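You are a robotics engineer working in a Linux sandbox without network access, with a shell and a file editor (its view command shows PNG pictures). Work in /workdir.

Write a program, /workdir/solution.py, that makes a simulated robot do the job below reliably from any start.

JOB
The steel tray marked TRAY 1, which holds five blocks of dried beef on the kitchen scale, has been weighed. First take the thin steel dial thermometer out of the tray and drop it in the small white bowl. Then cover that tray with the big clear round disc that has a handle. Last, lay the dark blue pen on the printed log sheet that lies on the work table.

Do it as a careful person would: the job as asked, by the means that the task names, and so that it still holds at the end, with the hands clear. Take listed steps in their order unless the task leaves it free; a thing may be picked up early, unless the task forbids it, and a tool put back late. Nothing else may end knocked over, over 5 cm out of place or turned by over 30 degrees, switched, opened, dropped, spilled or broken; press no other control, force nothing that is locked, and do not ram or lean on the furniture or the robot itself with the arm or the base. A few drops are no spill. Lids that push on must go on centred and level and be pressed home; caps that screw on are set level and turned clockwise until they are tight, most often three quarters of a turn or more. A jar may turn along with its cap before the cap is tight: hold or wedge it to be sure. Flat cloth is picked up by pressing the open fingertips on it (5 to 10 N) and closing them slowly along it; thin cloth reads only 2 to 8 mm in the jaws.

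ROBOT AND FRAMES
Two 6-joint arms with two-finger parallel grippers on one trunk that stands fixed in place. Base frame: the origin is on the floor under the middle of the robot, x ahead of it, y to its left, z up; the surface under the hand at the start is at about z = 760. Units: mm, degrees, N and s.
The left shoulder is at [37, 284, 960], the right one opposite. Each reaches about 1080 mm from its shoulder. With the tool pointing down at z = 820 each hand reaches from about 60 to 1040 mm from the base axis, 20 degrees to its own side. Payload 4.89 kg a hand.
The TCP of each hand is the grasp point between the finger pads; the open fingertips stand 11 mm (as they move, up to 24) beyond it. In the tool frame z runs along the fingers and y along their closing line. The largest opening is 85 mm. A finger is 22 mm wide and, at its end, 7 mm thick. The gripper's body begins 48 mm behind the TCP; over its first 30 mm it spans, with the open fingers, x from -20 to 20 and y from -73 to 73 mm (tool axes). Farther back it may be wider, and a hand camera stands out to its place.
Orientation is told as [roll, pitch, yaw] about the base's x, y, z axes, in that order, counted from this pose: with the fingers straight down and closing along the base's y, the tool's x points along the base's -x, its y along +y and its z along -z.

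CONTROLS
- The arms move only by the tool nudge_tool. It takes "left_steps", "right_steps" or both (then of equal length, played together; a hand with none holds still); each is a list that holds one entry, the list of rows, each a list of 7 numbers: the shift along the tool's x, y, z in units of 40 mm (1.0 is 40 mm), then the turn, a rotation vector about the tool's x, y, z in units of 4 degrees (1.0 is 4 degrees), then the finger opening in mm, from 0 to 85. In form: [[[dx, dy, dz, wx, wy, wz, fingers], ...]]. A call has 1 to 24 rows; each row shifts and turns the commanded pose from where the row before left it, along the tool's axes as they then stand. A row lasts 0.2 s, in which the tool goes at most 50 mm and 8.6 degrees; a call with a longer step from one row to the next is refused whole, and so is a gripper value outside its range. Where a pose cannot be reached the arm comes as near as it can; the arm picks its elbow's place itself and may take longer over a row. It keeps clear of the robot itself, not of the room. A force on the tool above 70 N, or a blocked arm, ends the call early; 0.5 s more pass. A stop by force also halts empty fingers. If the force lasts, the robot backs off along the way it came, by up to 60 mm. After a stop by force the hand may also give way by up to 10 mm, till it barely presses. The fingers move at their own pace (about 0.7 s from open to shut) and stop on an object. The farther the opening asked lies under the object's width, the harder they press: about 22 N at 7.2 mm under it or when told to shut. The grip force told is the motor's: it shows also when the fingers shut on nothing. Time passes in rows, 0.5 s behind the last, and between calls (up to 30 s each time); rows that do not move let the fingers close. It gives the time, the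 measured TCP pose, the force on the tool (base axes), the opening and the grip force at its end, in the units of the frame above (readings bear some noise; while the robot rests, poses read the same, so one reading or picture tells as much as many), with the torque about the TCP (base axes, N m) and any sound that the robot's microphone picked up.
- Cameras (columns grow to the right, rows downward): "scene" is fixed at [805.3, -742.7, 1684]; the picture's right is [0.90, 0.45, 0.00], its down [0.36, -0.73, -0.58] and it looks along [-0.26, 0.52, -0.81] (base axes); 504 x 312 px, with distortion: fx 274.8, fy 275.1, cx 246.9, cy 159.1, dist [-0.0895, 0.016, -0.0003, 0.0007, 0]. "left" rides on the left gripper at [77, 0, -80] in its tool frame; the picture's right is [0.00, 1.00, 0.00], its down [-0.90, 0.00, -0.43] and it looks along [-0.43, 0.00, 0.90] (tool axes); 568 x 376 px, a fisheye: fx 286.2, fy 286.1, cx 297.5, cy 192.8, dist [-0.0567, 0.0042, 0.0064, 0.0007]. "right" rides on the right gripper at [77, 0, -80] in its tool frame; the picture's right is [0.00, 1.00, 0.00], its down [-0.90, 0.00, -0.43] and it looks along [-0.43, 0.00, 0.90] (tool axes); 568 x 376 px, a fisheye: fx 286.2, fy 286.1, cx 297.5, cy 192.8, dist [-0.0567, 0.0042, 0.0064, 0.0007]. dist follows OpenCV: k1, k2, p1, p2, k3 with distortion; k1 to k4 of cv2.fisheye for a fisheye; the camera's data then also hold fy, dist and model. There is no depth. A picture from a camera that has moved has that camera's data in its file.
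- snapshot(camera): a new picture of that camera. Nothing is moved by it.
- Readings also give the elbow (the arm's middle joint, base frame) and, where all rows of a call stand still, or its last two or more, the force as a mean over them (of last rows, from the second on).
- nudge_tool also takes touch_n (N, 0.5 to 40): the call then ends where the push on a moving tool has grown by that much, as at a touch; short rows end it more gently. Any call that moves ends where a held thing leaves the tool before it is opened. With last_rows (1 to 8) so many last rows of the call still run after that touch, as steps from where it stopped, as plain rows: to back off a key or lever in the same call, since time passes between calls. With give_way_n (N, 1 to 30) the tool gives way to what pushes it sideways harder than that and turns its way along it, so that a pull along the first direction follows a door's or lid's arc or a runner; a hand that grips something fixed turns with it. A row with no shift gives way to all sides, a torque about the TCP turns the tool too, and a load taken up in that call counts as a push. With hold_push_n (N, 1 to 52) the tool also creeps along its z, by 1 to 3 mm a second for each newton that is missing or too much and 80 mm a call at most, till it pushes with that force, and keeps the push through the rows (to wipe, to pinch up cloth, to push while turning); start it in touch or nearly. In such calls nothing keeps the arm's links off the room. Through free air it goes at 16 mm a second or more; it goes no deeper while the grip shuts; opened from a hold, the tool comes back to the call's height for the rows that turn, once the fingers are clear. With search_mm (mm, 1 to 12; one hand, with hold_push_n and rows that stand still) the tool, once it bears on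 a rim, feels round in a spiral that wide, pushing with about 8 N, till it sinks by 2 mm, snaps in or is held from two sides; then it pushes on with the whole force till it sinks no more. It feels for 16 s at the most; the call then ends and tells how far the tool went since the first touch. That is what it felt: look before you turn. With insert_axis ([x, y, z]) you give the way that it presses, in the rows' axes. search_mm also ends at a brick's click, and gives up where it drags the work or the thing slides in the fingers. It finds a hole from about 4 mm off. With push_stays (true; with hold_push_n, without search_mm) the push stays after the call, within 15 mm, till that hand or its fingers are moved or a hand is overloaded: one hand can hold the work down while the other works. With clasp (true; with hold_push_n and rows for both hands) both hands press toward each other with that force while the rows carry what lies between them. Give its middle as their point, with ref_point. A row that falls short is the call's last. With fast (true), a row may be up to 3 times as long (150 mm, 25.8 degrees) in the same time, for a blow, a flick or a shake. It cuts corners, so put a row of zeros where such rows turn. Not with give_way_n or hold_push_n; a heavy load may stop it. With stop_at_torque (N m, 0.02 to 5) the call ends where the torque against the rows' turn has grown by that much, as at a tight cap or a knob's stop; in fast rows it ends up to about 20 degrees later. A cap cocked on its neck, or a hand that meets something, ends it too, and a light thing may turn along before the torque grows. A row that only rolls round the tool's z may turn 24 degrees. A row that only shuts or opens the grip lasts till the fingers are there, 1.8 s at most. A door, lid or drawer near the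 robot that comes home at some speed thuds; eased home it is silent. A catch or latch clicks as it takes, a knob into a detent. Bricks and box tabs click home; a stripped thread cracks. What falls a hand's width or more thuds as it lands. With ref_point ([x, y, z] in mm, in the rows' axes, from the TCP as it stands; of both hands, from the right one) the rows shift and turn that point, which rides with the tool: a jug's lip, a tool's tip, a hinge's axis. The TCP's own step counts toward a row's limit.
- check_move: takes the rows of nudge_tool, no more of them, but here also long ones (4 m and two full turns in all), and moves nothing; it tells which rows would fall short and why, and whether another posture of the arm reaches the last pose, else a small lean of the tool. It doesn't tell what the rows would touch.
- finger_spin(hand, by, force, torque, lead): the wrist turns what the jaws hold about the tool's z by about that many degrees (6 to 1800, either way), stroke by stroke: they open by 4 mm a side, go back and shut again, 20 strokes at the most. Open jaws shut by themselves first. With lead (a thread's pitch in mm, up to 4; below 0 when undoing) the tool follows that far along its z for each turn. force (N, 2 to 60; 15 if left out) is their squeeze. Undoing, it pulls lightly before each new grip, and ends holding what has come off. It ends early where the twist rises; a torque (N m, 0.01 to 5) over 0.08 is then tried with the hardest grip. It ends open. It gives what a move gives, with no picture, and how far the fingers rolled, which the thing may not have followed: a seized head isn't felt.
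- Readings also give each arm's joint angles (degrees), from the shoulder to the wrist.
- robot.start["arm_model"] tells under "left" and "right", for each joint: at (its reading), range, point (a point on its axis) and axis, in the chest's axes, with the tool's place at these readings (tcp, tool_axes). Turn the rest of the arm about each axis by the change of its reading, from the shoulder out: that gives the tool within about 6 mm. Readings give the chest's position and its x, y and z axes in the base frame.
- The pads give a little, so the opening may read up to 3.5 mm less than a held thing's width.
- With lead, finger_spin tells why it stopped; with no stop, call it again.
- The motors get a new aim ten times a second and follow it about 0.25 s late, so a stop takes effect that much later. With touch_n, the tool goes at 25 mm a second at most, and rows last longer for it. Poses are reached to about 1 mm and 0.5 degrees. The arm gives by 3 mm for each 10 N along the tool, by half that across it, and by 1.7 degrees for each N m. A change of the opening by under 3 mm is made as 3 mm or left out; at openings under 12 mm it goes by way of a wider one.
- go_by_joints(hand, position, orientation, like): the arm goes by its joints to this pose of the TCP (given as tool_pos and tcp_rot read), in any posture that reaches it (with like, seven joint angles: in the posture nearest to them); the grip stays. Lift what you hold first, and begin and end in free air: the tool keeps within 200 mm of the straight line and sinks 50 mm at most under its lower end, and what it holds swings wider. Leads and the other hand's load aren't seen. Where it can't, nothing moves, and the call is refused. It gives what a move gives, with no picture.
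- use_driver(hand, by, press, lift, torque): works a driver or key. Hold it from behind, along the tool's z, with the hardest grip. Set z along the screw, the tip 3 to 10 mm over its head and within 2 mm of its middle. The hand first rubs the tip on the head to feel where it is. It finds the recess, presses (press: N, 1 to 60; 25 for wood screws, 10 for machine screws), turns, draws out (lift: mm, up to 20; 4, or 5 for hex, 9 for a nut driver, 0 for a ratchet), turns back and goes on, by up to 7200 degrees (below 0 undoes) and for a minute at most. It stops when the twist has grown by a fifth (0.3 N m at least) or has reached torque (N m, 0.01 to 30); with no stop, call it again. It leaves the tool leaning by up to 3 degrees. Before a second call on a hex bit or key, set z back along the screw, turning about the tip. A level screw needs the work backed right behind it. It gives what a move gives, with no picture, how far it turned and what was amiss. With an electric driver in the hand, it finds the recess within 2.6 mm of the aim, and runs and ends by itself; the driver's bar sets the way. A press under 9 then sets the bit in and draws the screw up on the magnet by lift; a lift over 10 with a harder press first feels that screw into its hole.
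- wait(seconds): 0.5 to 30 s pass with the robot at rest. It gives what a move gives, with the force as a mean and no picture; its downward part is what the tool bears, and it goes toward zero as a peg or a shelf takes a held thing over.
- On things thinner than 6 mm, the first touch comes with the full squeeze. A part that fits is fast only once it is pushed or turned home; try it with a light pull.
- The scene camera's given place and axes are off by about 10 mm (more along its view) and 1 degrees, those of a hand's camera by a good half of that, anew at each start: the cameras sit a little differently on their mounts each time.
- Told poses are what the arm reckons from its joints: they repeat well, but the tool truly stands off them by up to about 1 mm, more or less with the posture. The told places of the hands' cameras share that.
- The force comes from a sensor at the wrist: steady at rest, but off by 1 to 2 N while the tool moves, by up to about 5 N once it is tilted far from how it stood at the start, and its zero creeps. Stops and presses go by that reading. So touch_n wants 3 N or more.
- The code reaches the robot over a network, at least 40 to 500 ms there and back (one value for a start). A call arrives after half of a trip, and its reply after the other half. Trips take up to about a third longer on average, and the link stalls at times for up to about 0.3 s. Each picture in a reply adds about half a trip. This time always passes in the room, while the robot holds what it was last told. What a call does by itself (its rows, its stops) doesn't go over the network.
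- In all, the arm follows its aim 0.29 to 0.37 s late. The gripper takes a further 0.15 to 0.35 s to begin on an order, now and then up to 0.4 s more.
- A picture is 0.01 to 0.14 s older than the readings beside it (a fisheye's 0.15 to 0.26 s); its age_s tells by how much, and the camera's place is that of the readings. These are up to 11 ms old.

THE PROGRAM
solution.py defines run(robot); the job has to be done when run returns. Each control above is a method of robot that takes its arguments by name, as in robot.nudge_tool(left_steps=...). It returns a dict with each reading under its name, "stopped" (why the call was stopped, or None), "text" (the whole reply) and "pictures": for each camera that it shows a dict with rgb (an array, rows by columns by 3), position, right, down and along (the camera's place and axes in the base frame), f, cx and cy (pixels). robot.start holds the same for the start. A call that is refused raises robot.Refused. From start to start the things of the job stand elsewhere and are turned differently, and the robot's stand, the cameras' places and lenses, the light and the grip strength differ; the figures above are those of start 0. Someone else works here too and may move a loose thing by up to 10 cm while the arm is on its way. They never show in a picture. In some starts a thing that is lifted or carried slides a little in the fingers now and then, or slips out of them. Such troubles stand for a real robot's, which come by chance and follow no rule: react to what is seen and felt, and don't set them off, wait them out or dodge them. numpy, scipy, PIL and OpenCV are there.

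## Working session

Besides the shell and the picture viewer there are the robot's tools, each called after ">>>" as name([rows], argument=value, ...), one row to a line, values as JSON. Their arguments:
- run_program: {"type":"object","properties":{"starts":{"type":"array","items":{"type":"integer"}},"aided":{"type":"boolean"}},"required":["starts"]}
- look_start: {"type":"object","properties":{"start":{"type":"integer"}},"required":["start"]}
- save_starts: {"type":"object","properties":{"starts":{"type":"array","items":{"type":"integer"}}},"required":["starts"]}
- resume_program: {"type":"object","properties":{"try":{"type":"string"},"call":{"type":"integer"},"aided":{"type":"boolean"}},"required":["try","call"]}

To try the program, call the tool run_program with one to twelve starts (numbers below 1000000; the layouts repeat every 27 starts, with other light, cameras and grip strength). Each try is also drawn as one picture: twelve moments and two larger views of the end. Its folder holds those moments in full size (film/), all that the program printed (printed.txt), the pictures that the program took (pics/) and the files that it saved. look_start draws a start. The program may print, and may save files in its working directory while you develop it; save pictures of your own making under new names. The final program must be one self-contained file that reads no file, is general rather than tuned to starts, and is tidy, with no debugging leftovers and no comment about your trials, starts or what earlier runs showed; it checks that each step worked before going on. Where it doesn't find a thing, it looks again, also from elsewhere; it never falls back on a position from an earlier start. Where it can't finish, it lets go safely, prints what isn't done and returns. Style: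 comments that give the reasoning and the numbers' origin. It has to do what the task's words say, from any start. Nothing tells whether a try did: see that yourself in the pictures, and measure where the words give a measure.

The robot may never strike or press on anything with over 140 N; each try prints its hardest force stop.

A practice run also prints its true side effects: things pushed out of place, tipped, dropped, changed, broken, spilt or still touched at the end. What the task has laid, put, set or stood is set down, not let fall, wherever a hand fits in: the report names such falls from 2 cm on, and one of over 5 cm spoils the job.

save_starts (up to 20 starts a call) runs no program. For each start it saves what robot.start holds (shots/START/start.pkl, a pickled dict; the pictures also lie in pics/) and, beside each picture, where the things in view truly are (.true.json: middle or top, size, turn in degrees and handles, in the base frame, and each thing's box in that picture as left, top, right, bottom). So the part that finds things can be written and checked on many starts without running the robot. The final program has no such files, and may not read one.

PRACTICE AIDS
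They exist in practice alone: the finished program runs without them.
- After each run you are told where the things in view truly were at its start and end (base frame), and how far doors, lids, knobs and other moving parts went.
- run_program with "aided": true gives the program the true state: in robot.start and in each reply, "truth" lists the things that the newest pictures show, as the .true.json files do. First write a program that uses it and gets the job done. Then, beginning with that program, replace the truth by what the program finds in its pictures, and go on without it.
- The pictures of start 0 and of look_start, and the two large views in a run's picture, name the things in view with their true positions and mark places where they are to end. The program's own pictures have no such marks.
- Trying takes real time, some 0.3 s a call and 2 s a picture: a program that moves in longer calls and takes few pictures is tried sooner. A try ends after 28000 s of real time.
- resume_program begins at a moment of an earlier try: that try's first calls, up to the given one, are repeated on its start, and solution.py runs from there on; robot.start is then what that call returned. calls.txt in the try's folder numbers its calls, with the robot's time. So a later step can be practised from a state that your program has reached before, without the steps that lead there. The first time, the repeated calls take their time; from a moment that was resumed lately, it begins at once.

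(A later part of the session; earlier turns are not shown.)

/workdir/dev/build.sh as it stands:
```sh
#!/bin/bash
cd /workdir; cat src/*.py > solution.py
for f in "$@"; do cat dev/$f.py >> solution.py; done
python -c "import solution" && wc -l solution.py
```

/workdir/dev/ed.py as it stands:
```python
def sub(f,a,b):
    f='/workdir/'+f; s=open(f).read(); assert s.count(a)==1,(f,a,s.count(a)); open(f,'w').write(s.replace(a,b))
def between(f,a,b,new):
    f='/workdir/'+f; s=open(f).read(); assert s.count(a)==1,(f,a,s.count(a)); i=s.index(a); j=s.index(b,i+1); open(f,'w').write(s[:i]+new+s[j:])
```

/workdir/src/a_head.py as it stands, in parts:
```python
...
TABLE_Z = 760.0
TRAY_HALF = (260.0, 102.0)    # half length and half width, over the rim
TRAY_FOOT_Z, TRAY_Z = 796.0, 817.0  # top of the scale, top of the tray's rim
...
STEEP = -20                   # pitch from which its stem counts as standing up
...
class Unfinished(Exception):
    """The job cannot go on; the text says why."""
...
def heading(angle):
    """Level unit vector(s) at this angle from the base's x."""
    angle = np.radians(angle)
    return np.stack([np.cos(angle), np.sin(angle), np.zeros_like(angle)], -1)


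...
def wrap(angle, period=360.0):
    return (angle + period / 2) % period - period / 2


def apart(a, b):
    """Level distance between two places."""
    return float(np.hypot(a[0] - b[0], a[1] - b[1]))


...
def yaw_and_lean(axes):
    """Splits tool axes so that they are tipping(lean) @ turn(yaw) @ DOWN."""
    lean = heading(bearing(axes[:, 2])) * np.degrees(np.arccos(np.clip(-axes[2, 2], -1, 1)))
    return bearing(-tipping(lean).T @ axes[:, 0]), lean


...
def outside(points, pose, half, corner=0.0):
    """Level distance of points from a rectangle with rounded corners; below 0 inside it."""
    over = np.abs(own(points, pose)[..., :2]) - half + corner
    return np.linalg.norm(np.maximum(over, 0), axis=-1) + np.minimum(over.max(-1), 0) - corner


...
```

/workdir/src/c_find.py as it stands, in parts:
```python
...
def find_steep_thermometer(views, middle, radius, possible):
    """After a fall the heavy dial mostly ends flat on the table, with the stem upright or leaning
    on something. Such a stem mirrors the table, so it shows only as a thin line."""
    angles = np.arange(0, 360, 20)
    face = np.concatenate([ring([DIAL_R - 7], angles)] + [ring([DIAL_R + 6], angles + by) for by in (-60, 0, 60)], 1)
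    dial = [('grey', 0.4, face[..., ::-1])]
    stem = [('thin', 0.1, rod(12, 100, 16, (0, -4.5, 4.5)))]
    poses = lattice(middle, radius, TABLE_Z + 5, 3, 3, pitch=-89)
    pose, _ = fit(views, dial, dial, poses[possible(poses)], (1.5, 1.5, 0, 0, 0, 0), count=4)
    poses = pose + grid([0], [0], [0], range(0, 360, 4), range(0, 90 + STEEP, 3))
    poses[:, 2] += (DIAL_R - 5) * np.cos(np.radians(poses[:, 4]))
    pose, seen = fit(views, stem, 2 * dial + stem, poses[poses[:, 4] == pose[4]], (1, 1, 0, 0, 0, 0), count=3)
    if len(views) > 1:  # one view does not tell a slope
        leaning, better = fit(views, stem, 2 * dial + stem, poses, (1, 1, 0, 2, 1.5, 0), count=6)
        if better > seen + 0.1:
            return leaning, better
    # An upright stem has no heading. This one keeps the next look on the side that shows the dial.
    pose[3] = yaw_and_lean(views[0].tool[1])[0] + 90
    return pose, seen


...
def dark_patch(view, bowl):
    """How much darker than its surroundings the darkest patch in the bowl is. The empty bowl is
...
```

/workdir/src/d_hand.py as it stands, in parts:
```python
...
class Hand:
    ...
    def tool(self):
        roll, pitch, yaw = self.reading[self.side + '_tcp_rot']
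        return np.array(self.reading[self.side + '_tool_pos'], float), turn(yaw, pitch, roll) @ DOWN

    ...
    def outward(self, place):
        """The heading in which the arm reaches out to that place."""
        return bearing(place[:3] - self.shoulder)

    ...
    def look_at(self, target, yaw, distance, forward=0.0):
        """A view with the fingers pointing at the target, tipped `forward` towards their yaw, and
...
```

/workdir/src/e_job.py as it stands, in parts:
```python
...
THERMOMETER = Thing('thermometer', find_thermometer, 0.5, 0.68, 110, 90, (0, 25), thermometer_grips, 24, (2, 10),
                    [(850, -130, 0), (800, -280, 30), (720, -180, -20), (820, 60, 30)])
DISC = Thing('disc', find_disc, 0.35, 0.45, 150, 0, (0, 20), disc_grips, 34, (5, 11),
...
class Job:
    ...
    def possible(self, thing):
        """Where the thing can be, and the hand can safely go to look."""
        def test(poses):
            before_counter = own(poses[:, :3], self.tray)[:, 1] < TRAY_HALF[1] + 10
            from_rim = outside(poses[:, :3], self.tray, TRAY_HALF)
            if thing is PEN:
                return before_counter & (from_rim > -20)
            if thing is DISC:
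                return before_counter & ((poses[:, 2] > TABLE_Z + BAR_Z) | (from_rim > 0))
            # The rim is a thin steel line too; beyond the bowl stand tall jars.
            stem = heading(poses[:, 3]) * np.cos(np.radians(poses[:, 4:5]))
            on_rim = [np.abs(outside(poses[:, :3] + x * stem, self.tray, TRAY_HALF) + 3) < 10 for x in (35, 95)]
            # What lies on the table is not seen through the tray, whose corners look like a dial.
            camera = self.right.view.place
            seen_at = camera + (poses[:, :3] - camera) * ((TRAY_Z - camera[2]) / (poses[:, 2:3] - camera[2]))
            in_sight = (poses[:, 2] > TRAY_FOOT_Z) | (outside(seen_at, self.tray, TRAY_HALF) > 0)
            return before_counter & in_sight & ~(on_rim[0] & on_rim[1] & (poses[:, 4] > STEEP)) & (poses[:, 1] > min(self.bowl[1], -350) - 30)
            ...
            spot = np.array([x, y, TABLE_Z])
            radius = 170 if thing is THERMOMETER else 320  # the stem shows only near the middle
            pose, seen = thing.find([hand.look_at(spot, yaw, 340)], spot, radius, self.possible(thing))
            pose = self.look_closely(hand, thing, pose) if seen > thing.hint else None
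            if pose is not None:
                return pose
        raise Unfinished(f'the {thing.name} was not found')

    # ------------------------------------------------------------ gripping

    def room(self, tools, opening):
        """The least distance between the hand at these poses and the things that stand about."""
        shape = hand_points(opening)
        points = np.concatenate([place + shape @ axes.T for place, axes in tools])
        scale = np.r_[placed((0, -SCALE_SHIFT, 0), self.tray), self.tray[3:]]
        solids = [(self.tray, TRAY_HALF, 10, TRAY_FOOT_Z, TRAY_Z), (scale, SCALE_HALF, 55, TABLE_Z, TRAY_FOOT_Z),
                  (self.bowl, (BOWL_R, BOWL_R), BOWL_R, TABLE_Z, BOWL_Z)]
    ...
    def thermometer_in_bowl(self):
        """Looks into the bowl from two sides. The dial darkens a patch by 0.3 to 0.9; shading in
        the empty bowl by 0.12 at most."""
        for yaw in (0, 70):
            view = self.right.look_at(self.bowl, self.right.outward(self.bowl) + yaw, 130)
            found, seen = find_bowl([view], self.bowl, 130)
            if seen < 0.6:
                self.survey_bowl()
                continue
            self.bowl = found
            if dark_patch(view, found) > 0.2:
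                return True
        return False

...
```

View /workdir/view/a.png

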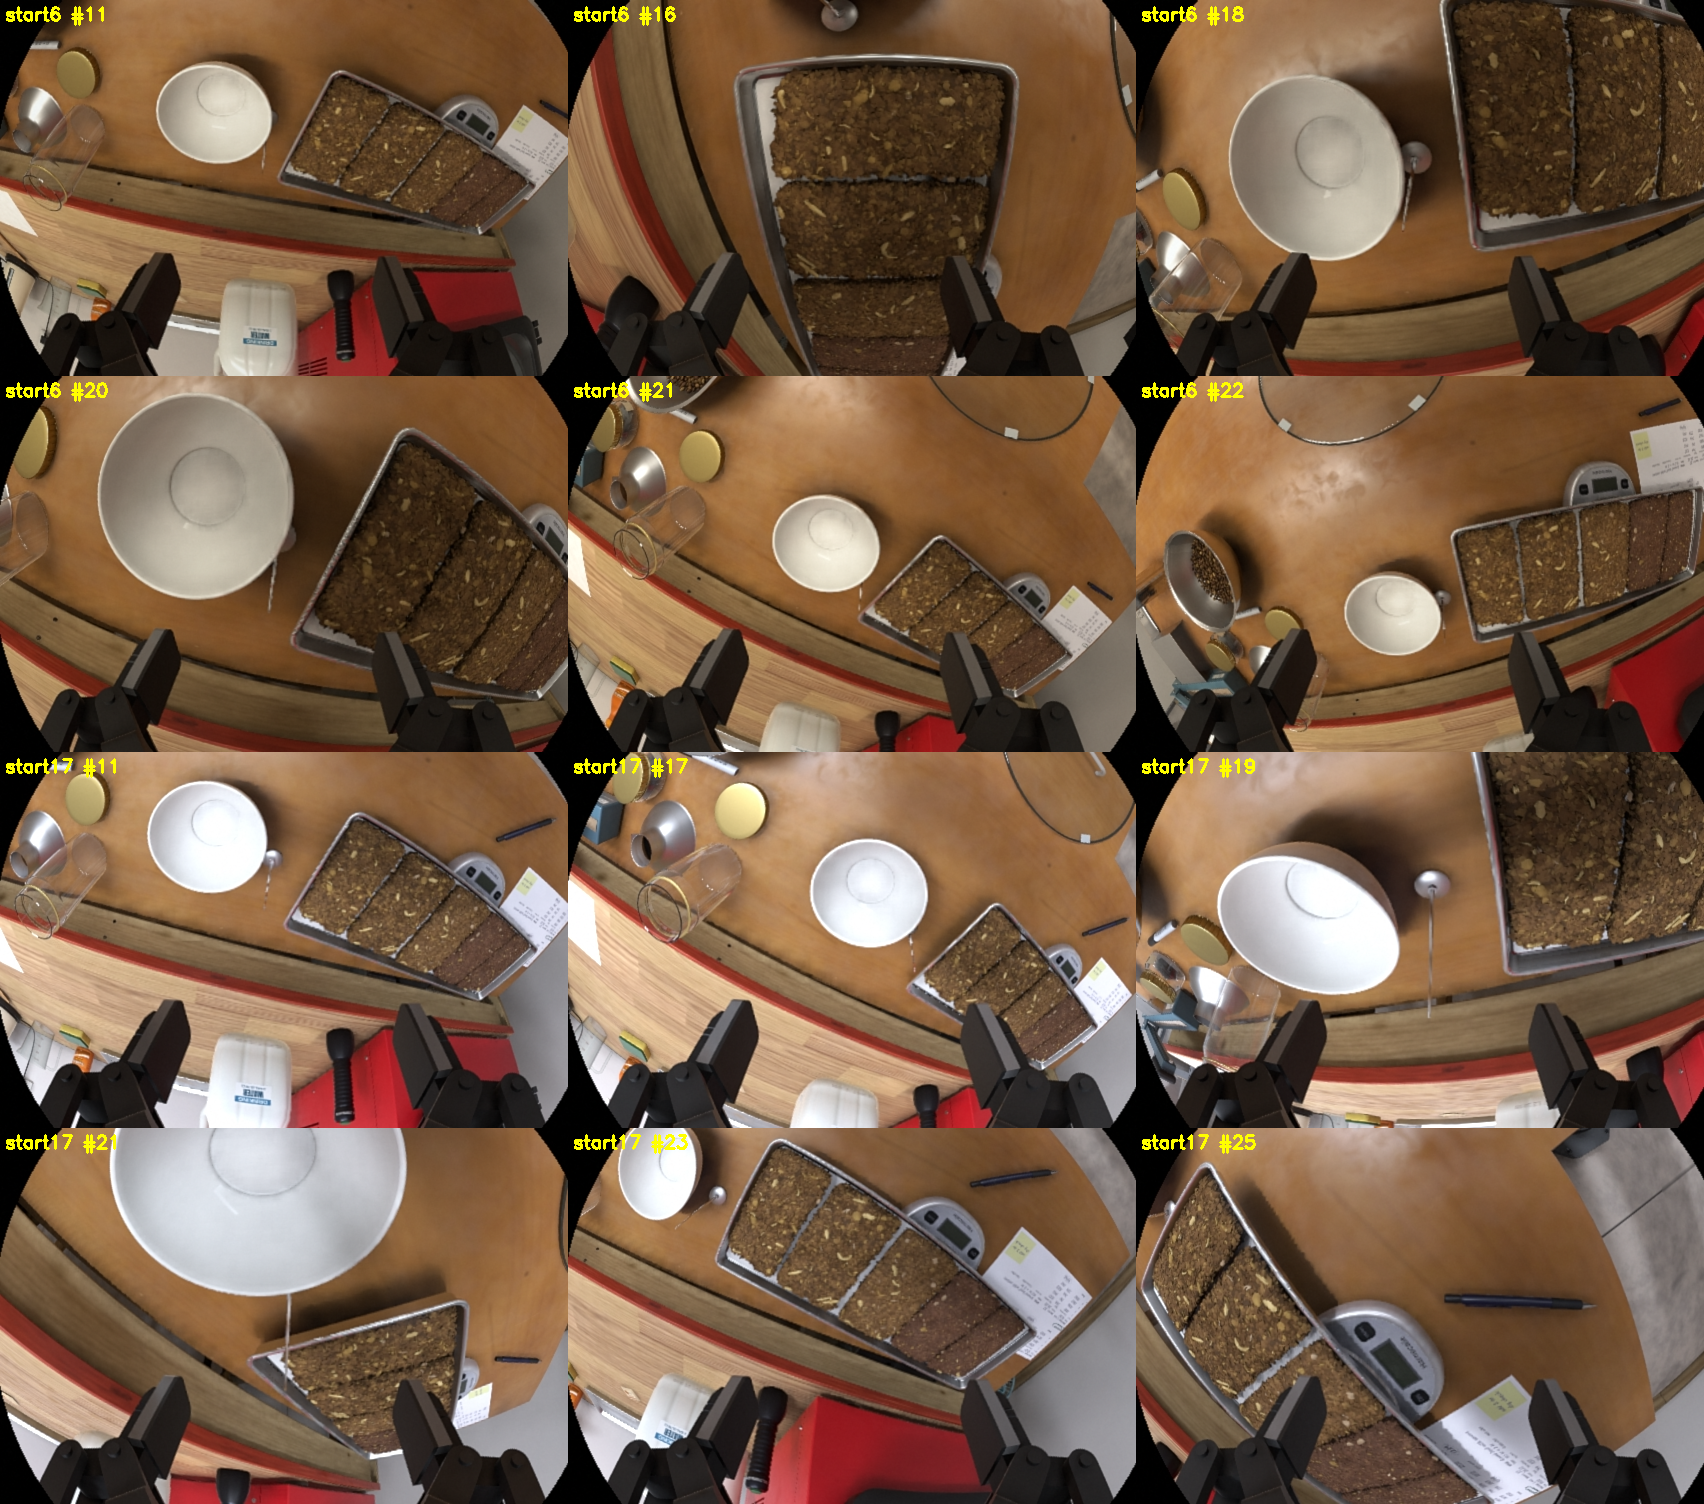

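```bash
cd /workdir && cat > dev/e1.py <<'E'
exec(open('dev/ed.py').read())
sub('src/c_find.py','''            return leaning, better
    # An upright stem has no heading. This one keeps the next look on the side that shows the dial.
    pose[3] = yaw_and_lean(views[0].tool[1])[0] + 90
    return pose, seen
''','''            return leaning, better
    return pose, seen
''')
between('src/e_job.py','''            # The rim is a thin steel line too; beyond''','''    # ------------------------------------------------------------ gripping''','''            before_jars = poses[:, 1] > min(self.bowl[1], -350) - 30  # tall ones stand beyond the bowl
            # The rim is a thin steel line too.
            stem = heading(poses[:, 3]) * np.cos(np.radians(poses[:, 4:5]))
            near_rim = [np.abs(outside(poses[:, :3] + x * stem, self.tray, TRAY_HALF) + 3) < 10 for x in (35, 95)]
            is_rim = near_rim[0] & near_rim[1] & (poses[:, 4] > STEEP)
            # What lies on the table is not seen through the tray, whose corners look like a dial.
            camera = self.right.view.place
            seen_at = camera + (poses[:, :3] - camera) * ((TRAY_Z - camera[2]) / (poses[:, 2:3] - camera[2]))
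            in_sight = (poses[:, 2] > TRAY_FOOT_Z) | (outside(seen_at, self.tray, TRAY_HALF) > 0)
            return before_counter & before_jars & in_sight & ~is_rim
        return test

    def look_closely(self, hand, thing, pose):
        """The thing's pose as seen from straight over it, or None. The search reaches 130 mm, a
        little more than someone may have moved it, and the hand follows until it is over it."""
        for _ in range(4):
            # A thermometer on the table may stand upright, so the hand stays as high as over the tray.
            # It then has hardly a heading, and the hand keeps to the side from which its dial shows.
            target = np.r_[pose[:2], max(pose[2], TRAY_Z) if thing is THERMOMETER else pose[2]]
            standing = thing is THERMOMETER and pose[4] < -60
            yaw = yaw_and_lean(hand.tool[1])[0] if standing else pose[3] + thing.across
            views = [hand.look_at(target, yaw, thing.distance, lean) for lean in thing.leans[::-1]]
            found, seen = thing.find(views[::-1], pose, 130, self.possible(thing))
            if seen < thing.hint:
                break
            if apart(found, pose) < 25 and (standing or abs(wrap(found[3] - pose[3], 180)) < 20):
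                return found if seen > thing.sure else None
            pose = found
        return None

    def locate(self, hand, thing):
        """Looks where the thing last was, then over the table, then all again from another side."""
        last = self.last_place.get(thing.name)
        overviews = ([] if last is None else [(*last[:2], hand.outward(last))]) + thing.overviews
        for aside, (x, y, yaw) in itertools.product((0, -40), overviews):
            spot = np.array([x, y, TABLE_Z])
            radius = 170 if thing is THERMOMETER else 320  # the stem shows only near the middle
            pose, seen = thing.find([hand.look_at(spot, yaw + aside, 340)], spot, radius, self.possible(thing))
            pose = self.look_closely(hand, thing, pose) if seen > thing.hint else None
            if pose is not None:
                return pose
        raise Unfinished(f'the {thing.name} was not found')

''')
sub('src/e_job.py','[(850, -130, 0), (800, -280, 30), (720, -180, -20), (820, 60, 30)]','[(850, -130, 0), (720, -180, -20), (800, -280, 30), (820, 60, 30)]')
sub('src/e_job.py','''The dial darkens a patch by 0.3 to 0.9; shading in
        the empty bowl by 0.12 at most."""''','''The dial darkens a patch by 0.23 to 0.9; shading in
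        the empty bowl by 0.13 at most."""''')
sub('src/e_job.py','dark_patch(view, found) > 0.2:','dark_patch(view, found) > 0.18:')
E
python dev/e1.py && dev/build.sh wrap && awk 'length>120{print FILENAME": "FNR": "length}' src/*.py
```

```text
1203 solution.py
```

>>> run_program(starts=[20,21,22,23,24,25], aided=true)

```text
start 20: the program ran to its end; ended at 184 s after 86 calls; force stops 0; side effects: none; picture: runs/012_start20/film.png
truly, at the start (base frame, mm): dial thermometer middle [845.0, -178.0, 819.0], turned 4.0 degrees; small bowl middle [761.0, -435.0, 794.0], turned 2.0 degrees; clear baffle disc middle [449.0, -283.0, 778.0], turned 159.0 degrees; steel tray middle [847.0, 33.0, 806.0], turned -96.0 degrees; ballpoint pen middle [585.0, 169.0, 765.0], turned -123.0 degrees; batch log sheet middle [759.0, 291.0, 760.0], its own corners [[644.0, 425.0, 760.0], [657.0, 147.0, 760.0], [873.0, 156.0, 760.0], [860.0, 435.0, 760.0]], 100% lying open; door latch middle [935.0, 43.0, 1213.0], turned to 0.0 degrees (shut 0.0, open 90.0); scale on key middle [738.0, 93.0, 785.0], slid to -0.0 (shut 0.0, open 2.0); tare key middle [729.0, 6.0, 785.0], slid to -0.0 (shut 0.0, open 2.0); beef and onion block middle [819.0, -174.0, 807.0], turned -96.0 degrees
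truly, at the end (base frame, mm): dial thermometer middle [789.0, -433.0, 808.0], turned -96.0 degrees; small bowl middle [761.0, -435.0, 794.0], turned 2.0 degrees; clear baffle disc middle [841.0, 34.0, 835.0], turned -166.0 degrees; steel tray middle [847.0, 33.0, 806.0], turned -96.0 degrees; ballpoint pen middle [698.0, 285.0, 765.0], turned -88.0 degrees; batch log sheet middle [759.0, 291.0, 760.0], its own corners [[644.0, 425.0, 760.0], [657.0, 147.0, 760.0], [873.0, 156.0, 760.0], [860.0, 435.0, 760.0]], 100% lying open; mixing bowl middle [630.0, -660.0, 810.0], turned -90.0 degrees; paper clip middle [751.0, 409.0, 761.0], turned -86.0 degrees; scale on key middle [738.0, 93.0, 785.0], slid to -0.0 (shut 0.0, open 2.0); dark beef block middle [865.0, 215.0, 807.0], turned -96.0 degrees; marker pen middle [749.0, -687.0, 768.0], turned 178.0 degrees; dark beef block middle [854.0, 122.0, 807.0], turned -96.0 degrees; scoop middle [615.0, -825.0, 781.0], turned 0.0 degrees; jar lid middle [805.0, -590.0, 768.0], turned -90.0 degrees; tare key middle [729.0, 6.0, 785.0], slid to -0.0 (shut 0.0, open 2.0); kitchen scale middle [800.0, 41.0, 778.0], turned -96.0 degrees
truly, parts that move: door latch turns from 0 (shut) to 90 (open) degrees: 0 at the start, 0 to 0 on the way, 0 at the end; scale on key slides from 0 (shut) to 2 (open) mm: -0 at the start, -0 to -0 on the way, -0 at the end; tare key slides from 0 (shut) to 2 (open) mm: -0 at the start, -0 to -0 on the way, -0 at the end; dryer door turns from 0 (shut) to 115 (open) degrees: 0 at the start, 0 to 0 on the way, 0 at the end; flashlight tail button slides from 0 (shut) to 2 (open) mm: -0 at the start, -0 to -0 on the way, -0 at the end
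Done: thermometer into the bowl.
Done: disc onto the tray.
Done: pen onto the log sheet.

start 21: the program ran to its end; ended at 180 s after 84 calls; force stops 0; side effects: none; picture: runs/012_start21/film.png
truly, at the start (base frame, mm): dial thermometer middle [845.0, -128.0, 819.0], turned 4.0 degrees; small bowl middle [899.0, -337.0, 794.0], turned 29.0 degrees; clear baffle disc middle [448.0, -201.0, 778.0], turned 27.0 degrees; steel tray middle [847.0, 83.0, 806.0], turned -96.0 degrees; ballpoint pen middle [588.0, 146.0, 765.0], turned 76.0 degrees; batch log sheet middle [759.0, 341.0, 760.0], its own corners [[644.0, 475.0, 760.0], [657.0, 197.0, 760.0], [873.0, 206.0, 760.0], [860.0, 485.0, 760.0]], 100% lying open; scale on key middle [738.0, 143.0, 785.0], slid to -0.0 (shut 0.0, open 2.0); tare key middle [729.0, 56.0, 785.0], slid to -0.0 (shut 0.0, open 2.0); beef and onion block middle [819.0, -124.0, 807.0], turned -96.0 degrees; kitchen scale middle [800.0, 91.0, 778.0], turned -96.0 degrees; dark beef block middle [854.0, 172.0, 807.0], turned -96.0 degrees; mixing bowl middle [630.0, -610.0, 810.0], turned -90.0 degrees; door latch middle [935.0, 93.0, 1213.0], turned to 0.0 degrees (shut 0.0, open 90.0); beef and onion block middle [844.0, 71.0, 807.0], turned -96.0 degrees; baking paper liner middle [847.0, 83.0, 799.0], its own corners [[783.0, 339.0, 799.0], [731.0, -154.0, 799.0], [911.0, -173.0, 799.0], [963.0, 321.0, 799.0]], 100% lying open; jar lid middle [805.0, -540.0, 768.0], turned -90.0 degrees
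truly, at the end (base frame, mm): dial thermometer middle [842.0, -128.0, 819.0], turned 4.0 degrees; small bowl middle [899.0, -337.0, 794.0], turned 29.0 degrees; clear baffle disc middle [448.0, -201.0, 778.0], turned 27.0 degrees; steel tray middle [847.0, 83.0, 806.0], turned -96.0 degrees; ballpoint pen middle [588.0, 146.0, 765.0], turned 76.0 degrees; batch log sheet middle [759.0, 341.0, 760.0], its own corners [[644.0, 475.0, 760.0], [657.0, 197.0, 760.0], [873.0, 206.0, 760.0], [860.0, 485.0, 760.0]], 100% lying open; beef and onion block middle [819.0, -124.0, 807.0], turned -96.0 degrees; beef and onion block middle [832.0, -31.0, 807.0], turned -96.0 degrees; flashlight middle [1072.0, -21.0, 970.0], turned -70.0 degrees; beef and onion block middle [844.0, 71.0, 807.0], turned -96.0 degrees; baking paper liner middle [847.0, 83.0, 799.0], its own corners [[783.0, 339.0, 799.0], [731.0, -154.0, 799.0], [911.0, -173.0, 799.0], [963.0, 321.0, 799.0]], 100% lying open; tare key middle [729.0, 56.0, 785.0], slid to -0.0 (shut 0.0, open 2.0); flashlight tail button middle [1072.0, -21.0, 1057.0], slid to -0.0 (shut 0.0, open 2.0); kitchen scale middle [800.0, 91.0, 778.0], turned -96.0 degrees; scale on key middle [738.0, 143.0, 785.0], slid to -0.0 (shut 0.0, open 2.0); dark beef block middle [865.0, 265.0, 807.0], turned -96.0 degrees
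truly, parts that move: scale on key slides from 0 (shut) to 2 (open) mm: -0 at the start, -0 to -0 on the way, -0 at the end; tare key slides from 0 (shut) to 2 (open) mm: -0 at the start, -0 to -0 on the way, -0 at the end; door latch turns from 0 (shut) to 90 (open) degrees: 0 at the start, 0 to 0 on the way, 0 at the end; dryer door turns from 0 (shut) to 115 (open) degrees: 0 at the start, 0 to 0 on the way, 0 at the end; flashlight tail button slides from 0 (shut) to 2 (open) mm: -0 at the start, -0 to -0 on the way, -0 at the end
Stopped, because the bowl does not stay in one place. Not done: thermometer into the bowl, disc onto the tray, pen onto the log sheet.

start 22: the program ran to its end; ended at 198 s after 99 calls; force stops 0; side effects: none; picture: runs/012_start22/film.png
truly, at the start (base frame, mm): dial thermometer middle [845.0, -128.0, 819.0], turned 4.0 degrees; small bowl middle [785.0, -380.0, 794.0], turned -120.0 degrees; clear baffle disc middle [416.0, -254.0, 778.0], turned 0.0 degrees; steel tray middle [847.0, 83.0, 806.0], turned -96.0 degrees; ballpoint pen middle [565.0, 34.0, 765.0], turned 136.0 degrees; batch log sheet middle [759.0, 341.0, 760.0], its own corners [[644.0, 475.0, 760.0], [657.0, 197.0, 760.0], [873.0, 206.0, 760.0], [860.0, 485.0, 760.0]], 100% lying open; scale on key middle [738.0, 143.0, 785.0], slid to -0.0 (shut 0.0, open 2.0); tare key middle [729.0, 56.0, 785.0], slid to -0.0 (shut 0.0, open 2.0); door latch middle [935.0, 93.0, 1213.0], turned to 0.0 degrees (shut 0.0, open 90.0); beef and onion block middle [819.0, -124.0, 807.0], turned -96.0 degrees; kitchen scale middle [800.0, 91.0, 778.0], turned -96.0 degrees; beef and onion block middle [844.0, 71.0, 807.0], turned -96.0 degrees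; dark beef block middle [854.0, 172.0, 807.0], turned -96.0 degrees; baking paper liner middle [847.0, 83.0, 799.0], its own corners [[783.0, 339.0, 799.0], [731.0, -154.0, 799.0], [911.0, -173.0, 799.0], [963.0, 321.0, 799.0]], 100% lying open; beef and onion block middle [832.0, -31.0, 807.0], turned -96.0 degrees
truly, at the end (base frame, mm): dial thermometer middle [816.0, -379.0, 809.0], turned -101.0 degrees; small bowl middle [785.0, -380.0, 794.0], turned -120.0 degrees; clear baffle disc middle [841.0, 86.0, 835.0], turned 38.0 degrees; steel tray middle [847.0, 83.0, 806.0], turned -96.0 degrees; ballpoint pen middle [700.0, 337.0, 765.0], turned 93.0 degrees; batch log sheet middle [759.0, 341.0, 760.0], its own corners [[644.0, 475.0, 760.0], [657.0, 197.0, 760.0], [873.0, 206.0, 760.0], [860.0, 485.0, 760.0]], 100% lying open; mixing bowl middle [630.0, -610.0, 810.0], turned -90.0 degrees; scale on key middle [738.0, 143.0, 785.0], slid to -0.0 (shut 0.0, open 2.0); dark beef block middle [865.0, 265.0, 807.0], turned -96.0 degrees; paper clip middle [751.0, 459.0, 761.0], turned -86.0 degrees; scoop middle [615.0, -775.0, 781.0], turned 0.0 degrees; dark beef block middle [854.0, 172.0, 807.0], turned -96.0 degrees; marker pen middle [749.0, -637.0, 768.0], turned 178.0 degrees; tare key middle [729.0, 56.0, 785.0], slid to -0.0 (shut 0.0, open 2.0); marker cap middle [747.0, -687.0, 768.0], turned 177.0 degrees; open foil bag middle [560.0, -925.0, 883.0]
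truly, parts that move: scale on key slides from 0 (shut) to 2 (open) mm: -0 at the start, -0 to -0 on the way, -0 at the end; tare key slides from 0 (shut) to 2 (open) mm: -0 at the start, -0 to -0 on the way, -0 at the end; door latch turns from 0 (shut) to 90 (open) degrees: 0 at the start, 0 to 0 on the way, 0 at the end; dryer door turns from 0 (shut) to 115 (open) degrees: 0 at the start, 0 to 0 on the way, 0 at the end; flashlight tail button slides from 0 (shut) to 2 (open) mm: -0 at the start, -0 to -0 on the way, -0 at the end
Done: thermometer into the bowl.
Done: disc onto the tray.
The pen was not gripped well; looking again.
Done: pen onto the log sheet.

start 23: the program ran to its end; ended at 216 s after 108 calls; force stops 0; side effects: none; picture: runs/012_start23/film.png
truly, at the start (base frame, mm): dial thermometer middle [845.0, -178.0, 819.0], turned 4.0 degrees; small bowl middle [861.0, -367.0, 794.0], turned 37.0 degrees; clear baffle disc middle [400.0, -337.0, 778.0], turned -91.0 degrees; steel tray middle [847.0, 33.0, 806.0], turned -96.0 degrees; ballpoint pen middle [563.0, 159.0, 765.0], turned 35.0 degrees; batch log sheet middle [759.0, 291.0, 760.0], its own corners [[644.0, 425.0, 760.0], [657.0, 147.0, 760.0], [873.0, 156.0, 760.0], [860.0, 435.0, 760.0]], 100% lying open; scale on key middle [738.0, 93.0, 785.0], slid to -0.0 (shut 0.0, open 2.0); tare key middle [729.0, 6.0, 785.0], slid to -0.0 (shut 0.0, open 2.0); dark beef block middle [854.0, 122.0, 807.0], turned -96.0 degrees; kitchen scale middle [800.0, 41.0, 778.0], turned -96.0 degrees; beef and onion block middle [844.0, 21.0, 807.0], turned -96.0 degrees; baking paper liner middle [847.0, 33.0, 799.0], its own corners [[783.0, 289.0, 799.0], [731.0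, -204.0, 799.0], [911.0, -223.0, 799.0], [963.0, 271.0, 799.0]], 100% lying open; dark beef block middle [865.0, 215.0, 807.0], turned -96.0 degrees; beef and onion block middle [819.0, -174.0, 807.0], turned -96.0 degrees; door latch middle [935.0, 43.0, 1213.0], turned to 0.0 degrees (shut 0.0, open 90.0); beef and onion block middle [832.0, -81.0, 807.0], turned -96.0 degrees
truly, at the end (base frame, mm): dial thermometer middle [892.0, -369.0, 809.0], turned -86.0 degrees; small bowl middle [861.0, -367.0, 794.0], turned 37.0 degrees; clear baffle disc middle [844.0, 35.0, 835.0], turned -52.0 degrees; steel tray middle [847.0, 33.0, 806.0], turned -96.0 degrees; ballpoint pen middle [699.0, 286.0, 765.0], turned 93.0 degrees; batch log sheet middle [759.0, 291.0, 760.0], its own corners [[644.0, 425.0, 760.0], [657.0, 147.0, 760.0], [873.0, 156.0, 760.0], [860.0, 435.0, 760.0]], 100% lying open; mixing bowl middle [630.0, -660.0, 810.0], turned -90.0 degrees; paper clip middle [751.0, 409.0, 761.0], turned -86.0 degrees; scale on key middle [738.0, 93.0, 785.0], slid to -0.0 (shut 0.0, open 2.0); dark beef block middle [865.0, 215.0, 807.0], turned -96.0 degrees; marker pen middle [749.0, -687.0, 768.0], turned 178.0 degrees; dark beef block middle [854.0, 122.0, 807.0], turned -96.0 degrees; scoop middle [615.0, -825.0, 781.0], turned 0.0 degrees; marker cap middle [747.0, -737.0, 768.0], turned 177.0 degrees; jar lid middle [805.0, -590.0, 768.0], turned -90.0 degrees; tare key middle [729.0, 6.0, 785.0], slid to -0.0 (shut 0.0, open 2.0)
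truly, parts that move: scale on key slides from 0 (shut) to 2 (open) mm: -0 at the start, -0 to -0 on the way, -0 at the end; tare key slides from 0 (shut) to 2 (open) mm: -0 at the start, -0 to -0 on the way, -0 at the end; door latch turns from 0 (shut) to 90 (open) degrees: 0 at the start, 0 to 0 on the way, 0 at the end; dryer door turns from 0 (shut) to 115 (open) degrees: 0 at the start, 0 to 0 on the way, 0 at the end; flashlight tail button slides from 0 (shut) to 2 (open) mm: -0 at the start, -0 to -0 on the way, -0 at the end
Done: thermometer into the bowl.
Done: disc onto the tray.
Done: pen onto the log sheet.

start 24: the program ran to its end; ended at 183 s after 87 calls; force stops 0; side effects: none; picture: runs/012_start24/film.png
truly, at the start (base frame, mm): dial thermometer middle [895.0, -178.0, 819.0], turned 4.0 degrees; small bowl middle [887.0, -398.0, 794.0], turned -41.0 degrees; clear baffle disc middle [497.0, -296.0, 778.0], turned -35.0 degrees; steel tray middle [897.0, 33.0, 806.0], turned -96.0 degrees; ballpoint pen middle [639.0, 114.0, 765.0], turned 62.0 degrees; batch log sheet middle [809.0, 291.0, 760.0], its own corners [[694.0, 425.0, 760.0], [707.0, 147.0, 760.0], [923.0, 156.0, 760.0], [910.0, 435.0, 760.0]], 100% lying open; scale on key middle [788.0, 93.0, 785.0], slid to -0.0 (shut 0.0, open 2.0); tare key middle [779.0, 6.0, 785.0], slid to -0.0 (shut 0.0, open 2.0); mixing bowl middle [680.0, -660.0, 810.0], turned -90.0 degrees; dark beef block middle [904.0, 122.0, 807.0], turned -96.0 degrees; kitchen scale middle [850.0, 41.0, 778.0], turned -96.0 degrees; beef and onion block middle [894.0, 21.0, 807.0], turned -96.0 degrees; baking paper liner middle [897.0, 33.0, 799.0], its own corners [[833.0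, 289.0, 799.0], [781.0, -204.0, 799.0], [961.0, -223.0, 799.0], [1013.0, 271.0, 799.0]], 100% lying open; dark beef block middle [915.0, 215.0, 807.0], turned -96.0 degrees; door latch middle [985.0, 43.0, 1213.0], turned to 0.0 degrees (shut 0.0, open 90.0); jar lid middle [855.0, -590.0, 768.0], turned -90.0 degrees
truly, at the end (base frame, mm): dial thermometer middle [918.0, -400.0, 809.0], turned -102.0 degrees; small bowl middle [887.0, -398.0, 794.0], turned -41.0 degrees; clear baffle disc middle [892.0, 33.0, 835.0], turned -1.0 degrees; steel tray middle [897.0, 33.0, 806.0], turned -96.0 degrees; ballpoint pen middle [747.0, 287.0, 765.0], turned 92.0 degrees; batch log sheet middle [809.0, 291.0, 760.0], its own corners [[694.0, 425.0, 760.0], [707.0, 147.0, 760.0], [923.0, 156.0, 760.0], [910.0, 435.0, 760.0]], 100% lying open; mixing bowl middle [680.0, -660.0, 810.0], turned -90.0 degrees; paper clip middle [801.0, 409.0, 761.0], turned -86.0 degrees; scale on key middle [788.0, 93.0, 785.0], slid to -0.0 (shut 0.0, open 2.0); dark beef block middle [915.0, 215.0, 807.0], turned -96.0 degrees; scoop middle [665.0, -825.0, 781.0], turned 0.0 degrees; marker pen middle [799.0, -687.0, 768.0], turned 178.0 degrees; dark beef block middle [904.0, 122.0, 807.0], turned -96.0 degrees; tare key middle [779.0, 6.0, 785.0], slid to -0.0 (shut 0.0, open 2.0); jar lid middle [855.0, -590.0, 768.0], turned -90.0 degrees; open foil bag middle [610.0, -975.0, 883.0]
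truly, parts that move: scale on key slides from 0 (shut) to 2 (open) mm: -0 at the start, -0 to -0 on the way, -0 at the end; tare key slides from 0 (shut) to 2 (open) mm: -0 at the start, -0 to -0 on the way, -0 at the end; door latch turns from 0 (shut) to 90 (open) degrees: 0 at the start, 0 to 0 on the way, 0 at the end; dryer door turns from 0 (shut) to 115 (open) degrees: 0 at the start, 0 to 0 on the way, 0 at the end; flashlight tail button slides from 0 (shut) to 2 (open) mm: -0 at the start, -0 to -0 on the way, -0 at the end
Done: thermometer into the bowl.
Done: disc onto the tray.
Done: pen onto the log sheet.

start 25: the program ran to its end; ended at 186 s after 87 calls; force stops 0; side effects: none; picture: runs/012_start25/film.png
truly, at the start (base frame, mm): dial thermometer middle [845.0, -128.0, 819.0], turned 4.0 degrees; small bowl middle [905.0, -380.0, 794.0], turned 108.0 degrees; clear baffle disc middle [501.0, -282.0, 778.0], turned -73.0 degrees; steel tray middle [847.0, 83.0, 806.0], turned -96.0 degrees; ballpoint pen middle [597.0, 157.0, 765.0], turned -115.0 degrees; batch log sheet middle [759.0, 341.0, 760.0], its own corners [[644.0, 475.0, 760.0], [657.0, 197.0, 760.0], [873.0, 206.0, 760.0], [860.0, 485.0, 760.0]], 100% lying open; beef and onion block middle [819.0, -124.0, 807.0], turned -96.0 degrees; scale on key middle [738.0, 143.0, 785.0], slid to -0.0 (shut 0.0, open 2.0); tare key middle [729.0, 56.0, 785.0], slid to -0.0 (shut 0.0, open 2.0); beef and onion block middle [832.0, -31.0, 807.0], turned -96.0 degrees; kitchen scale middle [800.0, 91.0, 778.0], turned -96.0 degrees; dark beef block middle [854.0, 172.0, 807.0], turned -96.0 degrees; beef and onion block middle [844.0, 71.0, 807.0], turned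 -96.0 degrees; door latch middle [935.0, 93.0, 1213.0], turned to 0.0 degrees (shut 0.0, open 90.0); baking paper liner middle [847.0, 83.0, 799.0], its own corners [[783.0, 339.0, 799.0], [731.0, -154.0, 799.0], [911.0, -173.0, 799.0], [963.0, 321.0, 799.0]], 100% lying open; jar lid middle [805.0, -540.0, 768.0], turned -90.0 degrees
truly, at the end (base frame, mm): dial thermometer middle [937.0, -381.0, 809.0], turned -74.0 degrees; small bowl middle [905.0, -380.0, 794.0], turned 108.0 degrees; clear baffle disc middle [840.0, 81.0, 835.0], turned -39.0 degrees; steel tray middle [847.0, 83.0, 806.0], turned -96.0 degrees; ballpoint pen middle [699.0, 339.0, 765.0], turned -88.0 degrees; batch log sheet middle [759.0, 341.0, 760.0], its own corners [[644.0, 475.0, 760.0], [657.0, 197.0, 760.0], [873.0, 206.0, 760.0], [860.0, 485.0, 760.0]], 100% lying open; mixing bowl middle [630.0, -610.0, 810.0], turned -90.0 degrees; scale on key middle [738.0, 143.0, 785.0], slid to -0.0 (shut 0.0, open 2.0); dark beef block middle [865.0, 265.0, 807.0], turned -96.0 degrees; paper clip middle [751.0, 459.0, 761.0], turned -86.0 degrees; dark beef block middle [854.0, 172.0, 807.0], turned -96.0 degrees; scoop middle [615.0, -775.0, 781.0], turned 0.0 degrees; tare key middle [729.0, 56.0, 785.0], slid to -0.0 (shut 0.0, open 2.0); marker pen middle [749.0, -637.0, 768.0], turned 178.0 degrees; open foil bag middle [560.0, -925.0, 883.0]; kitchen scale middle [800.0, 91.0, 778.0], turned -96.0 degrees
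truly, parts that move: scale on key slides from 0 (shut) to 2 (open) mm: -0 at the start, -0 to -0 on the way, -0 at the end; tare key slides from 0 (shut) to 2 (open) mm: -0 at the start, -0 to -0 on the way, -0 at the end; door latch turns from 0 (shut) to 90 (open) degrees: 0 at the start, 0 to 0 on the way, 0 at the end; dryer door turns from 0 (shut) to 115 (open) degrees: 0 at the start, 0 to 0 on the way, 0 at the end; flashlight tail button slides from 0 (shut) to 2 (open) mm: -0 at the start, -0 to -0 on the way, -0 at the end
Done: thermometer into the bowl.
Done: disc onto the tray.
Done: pen onto the log sheet.
```

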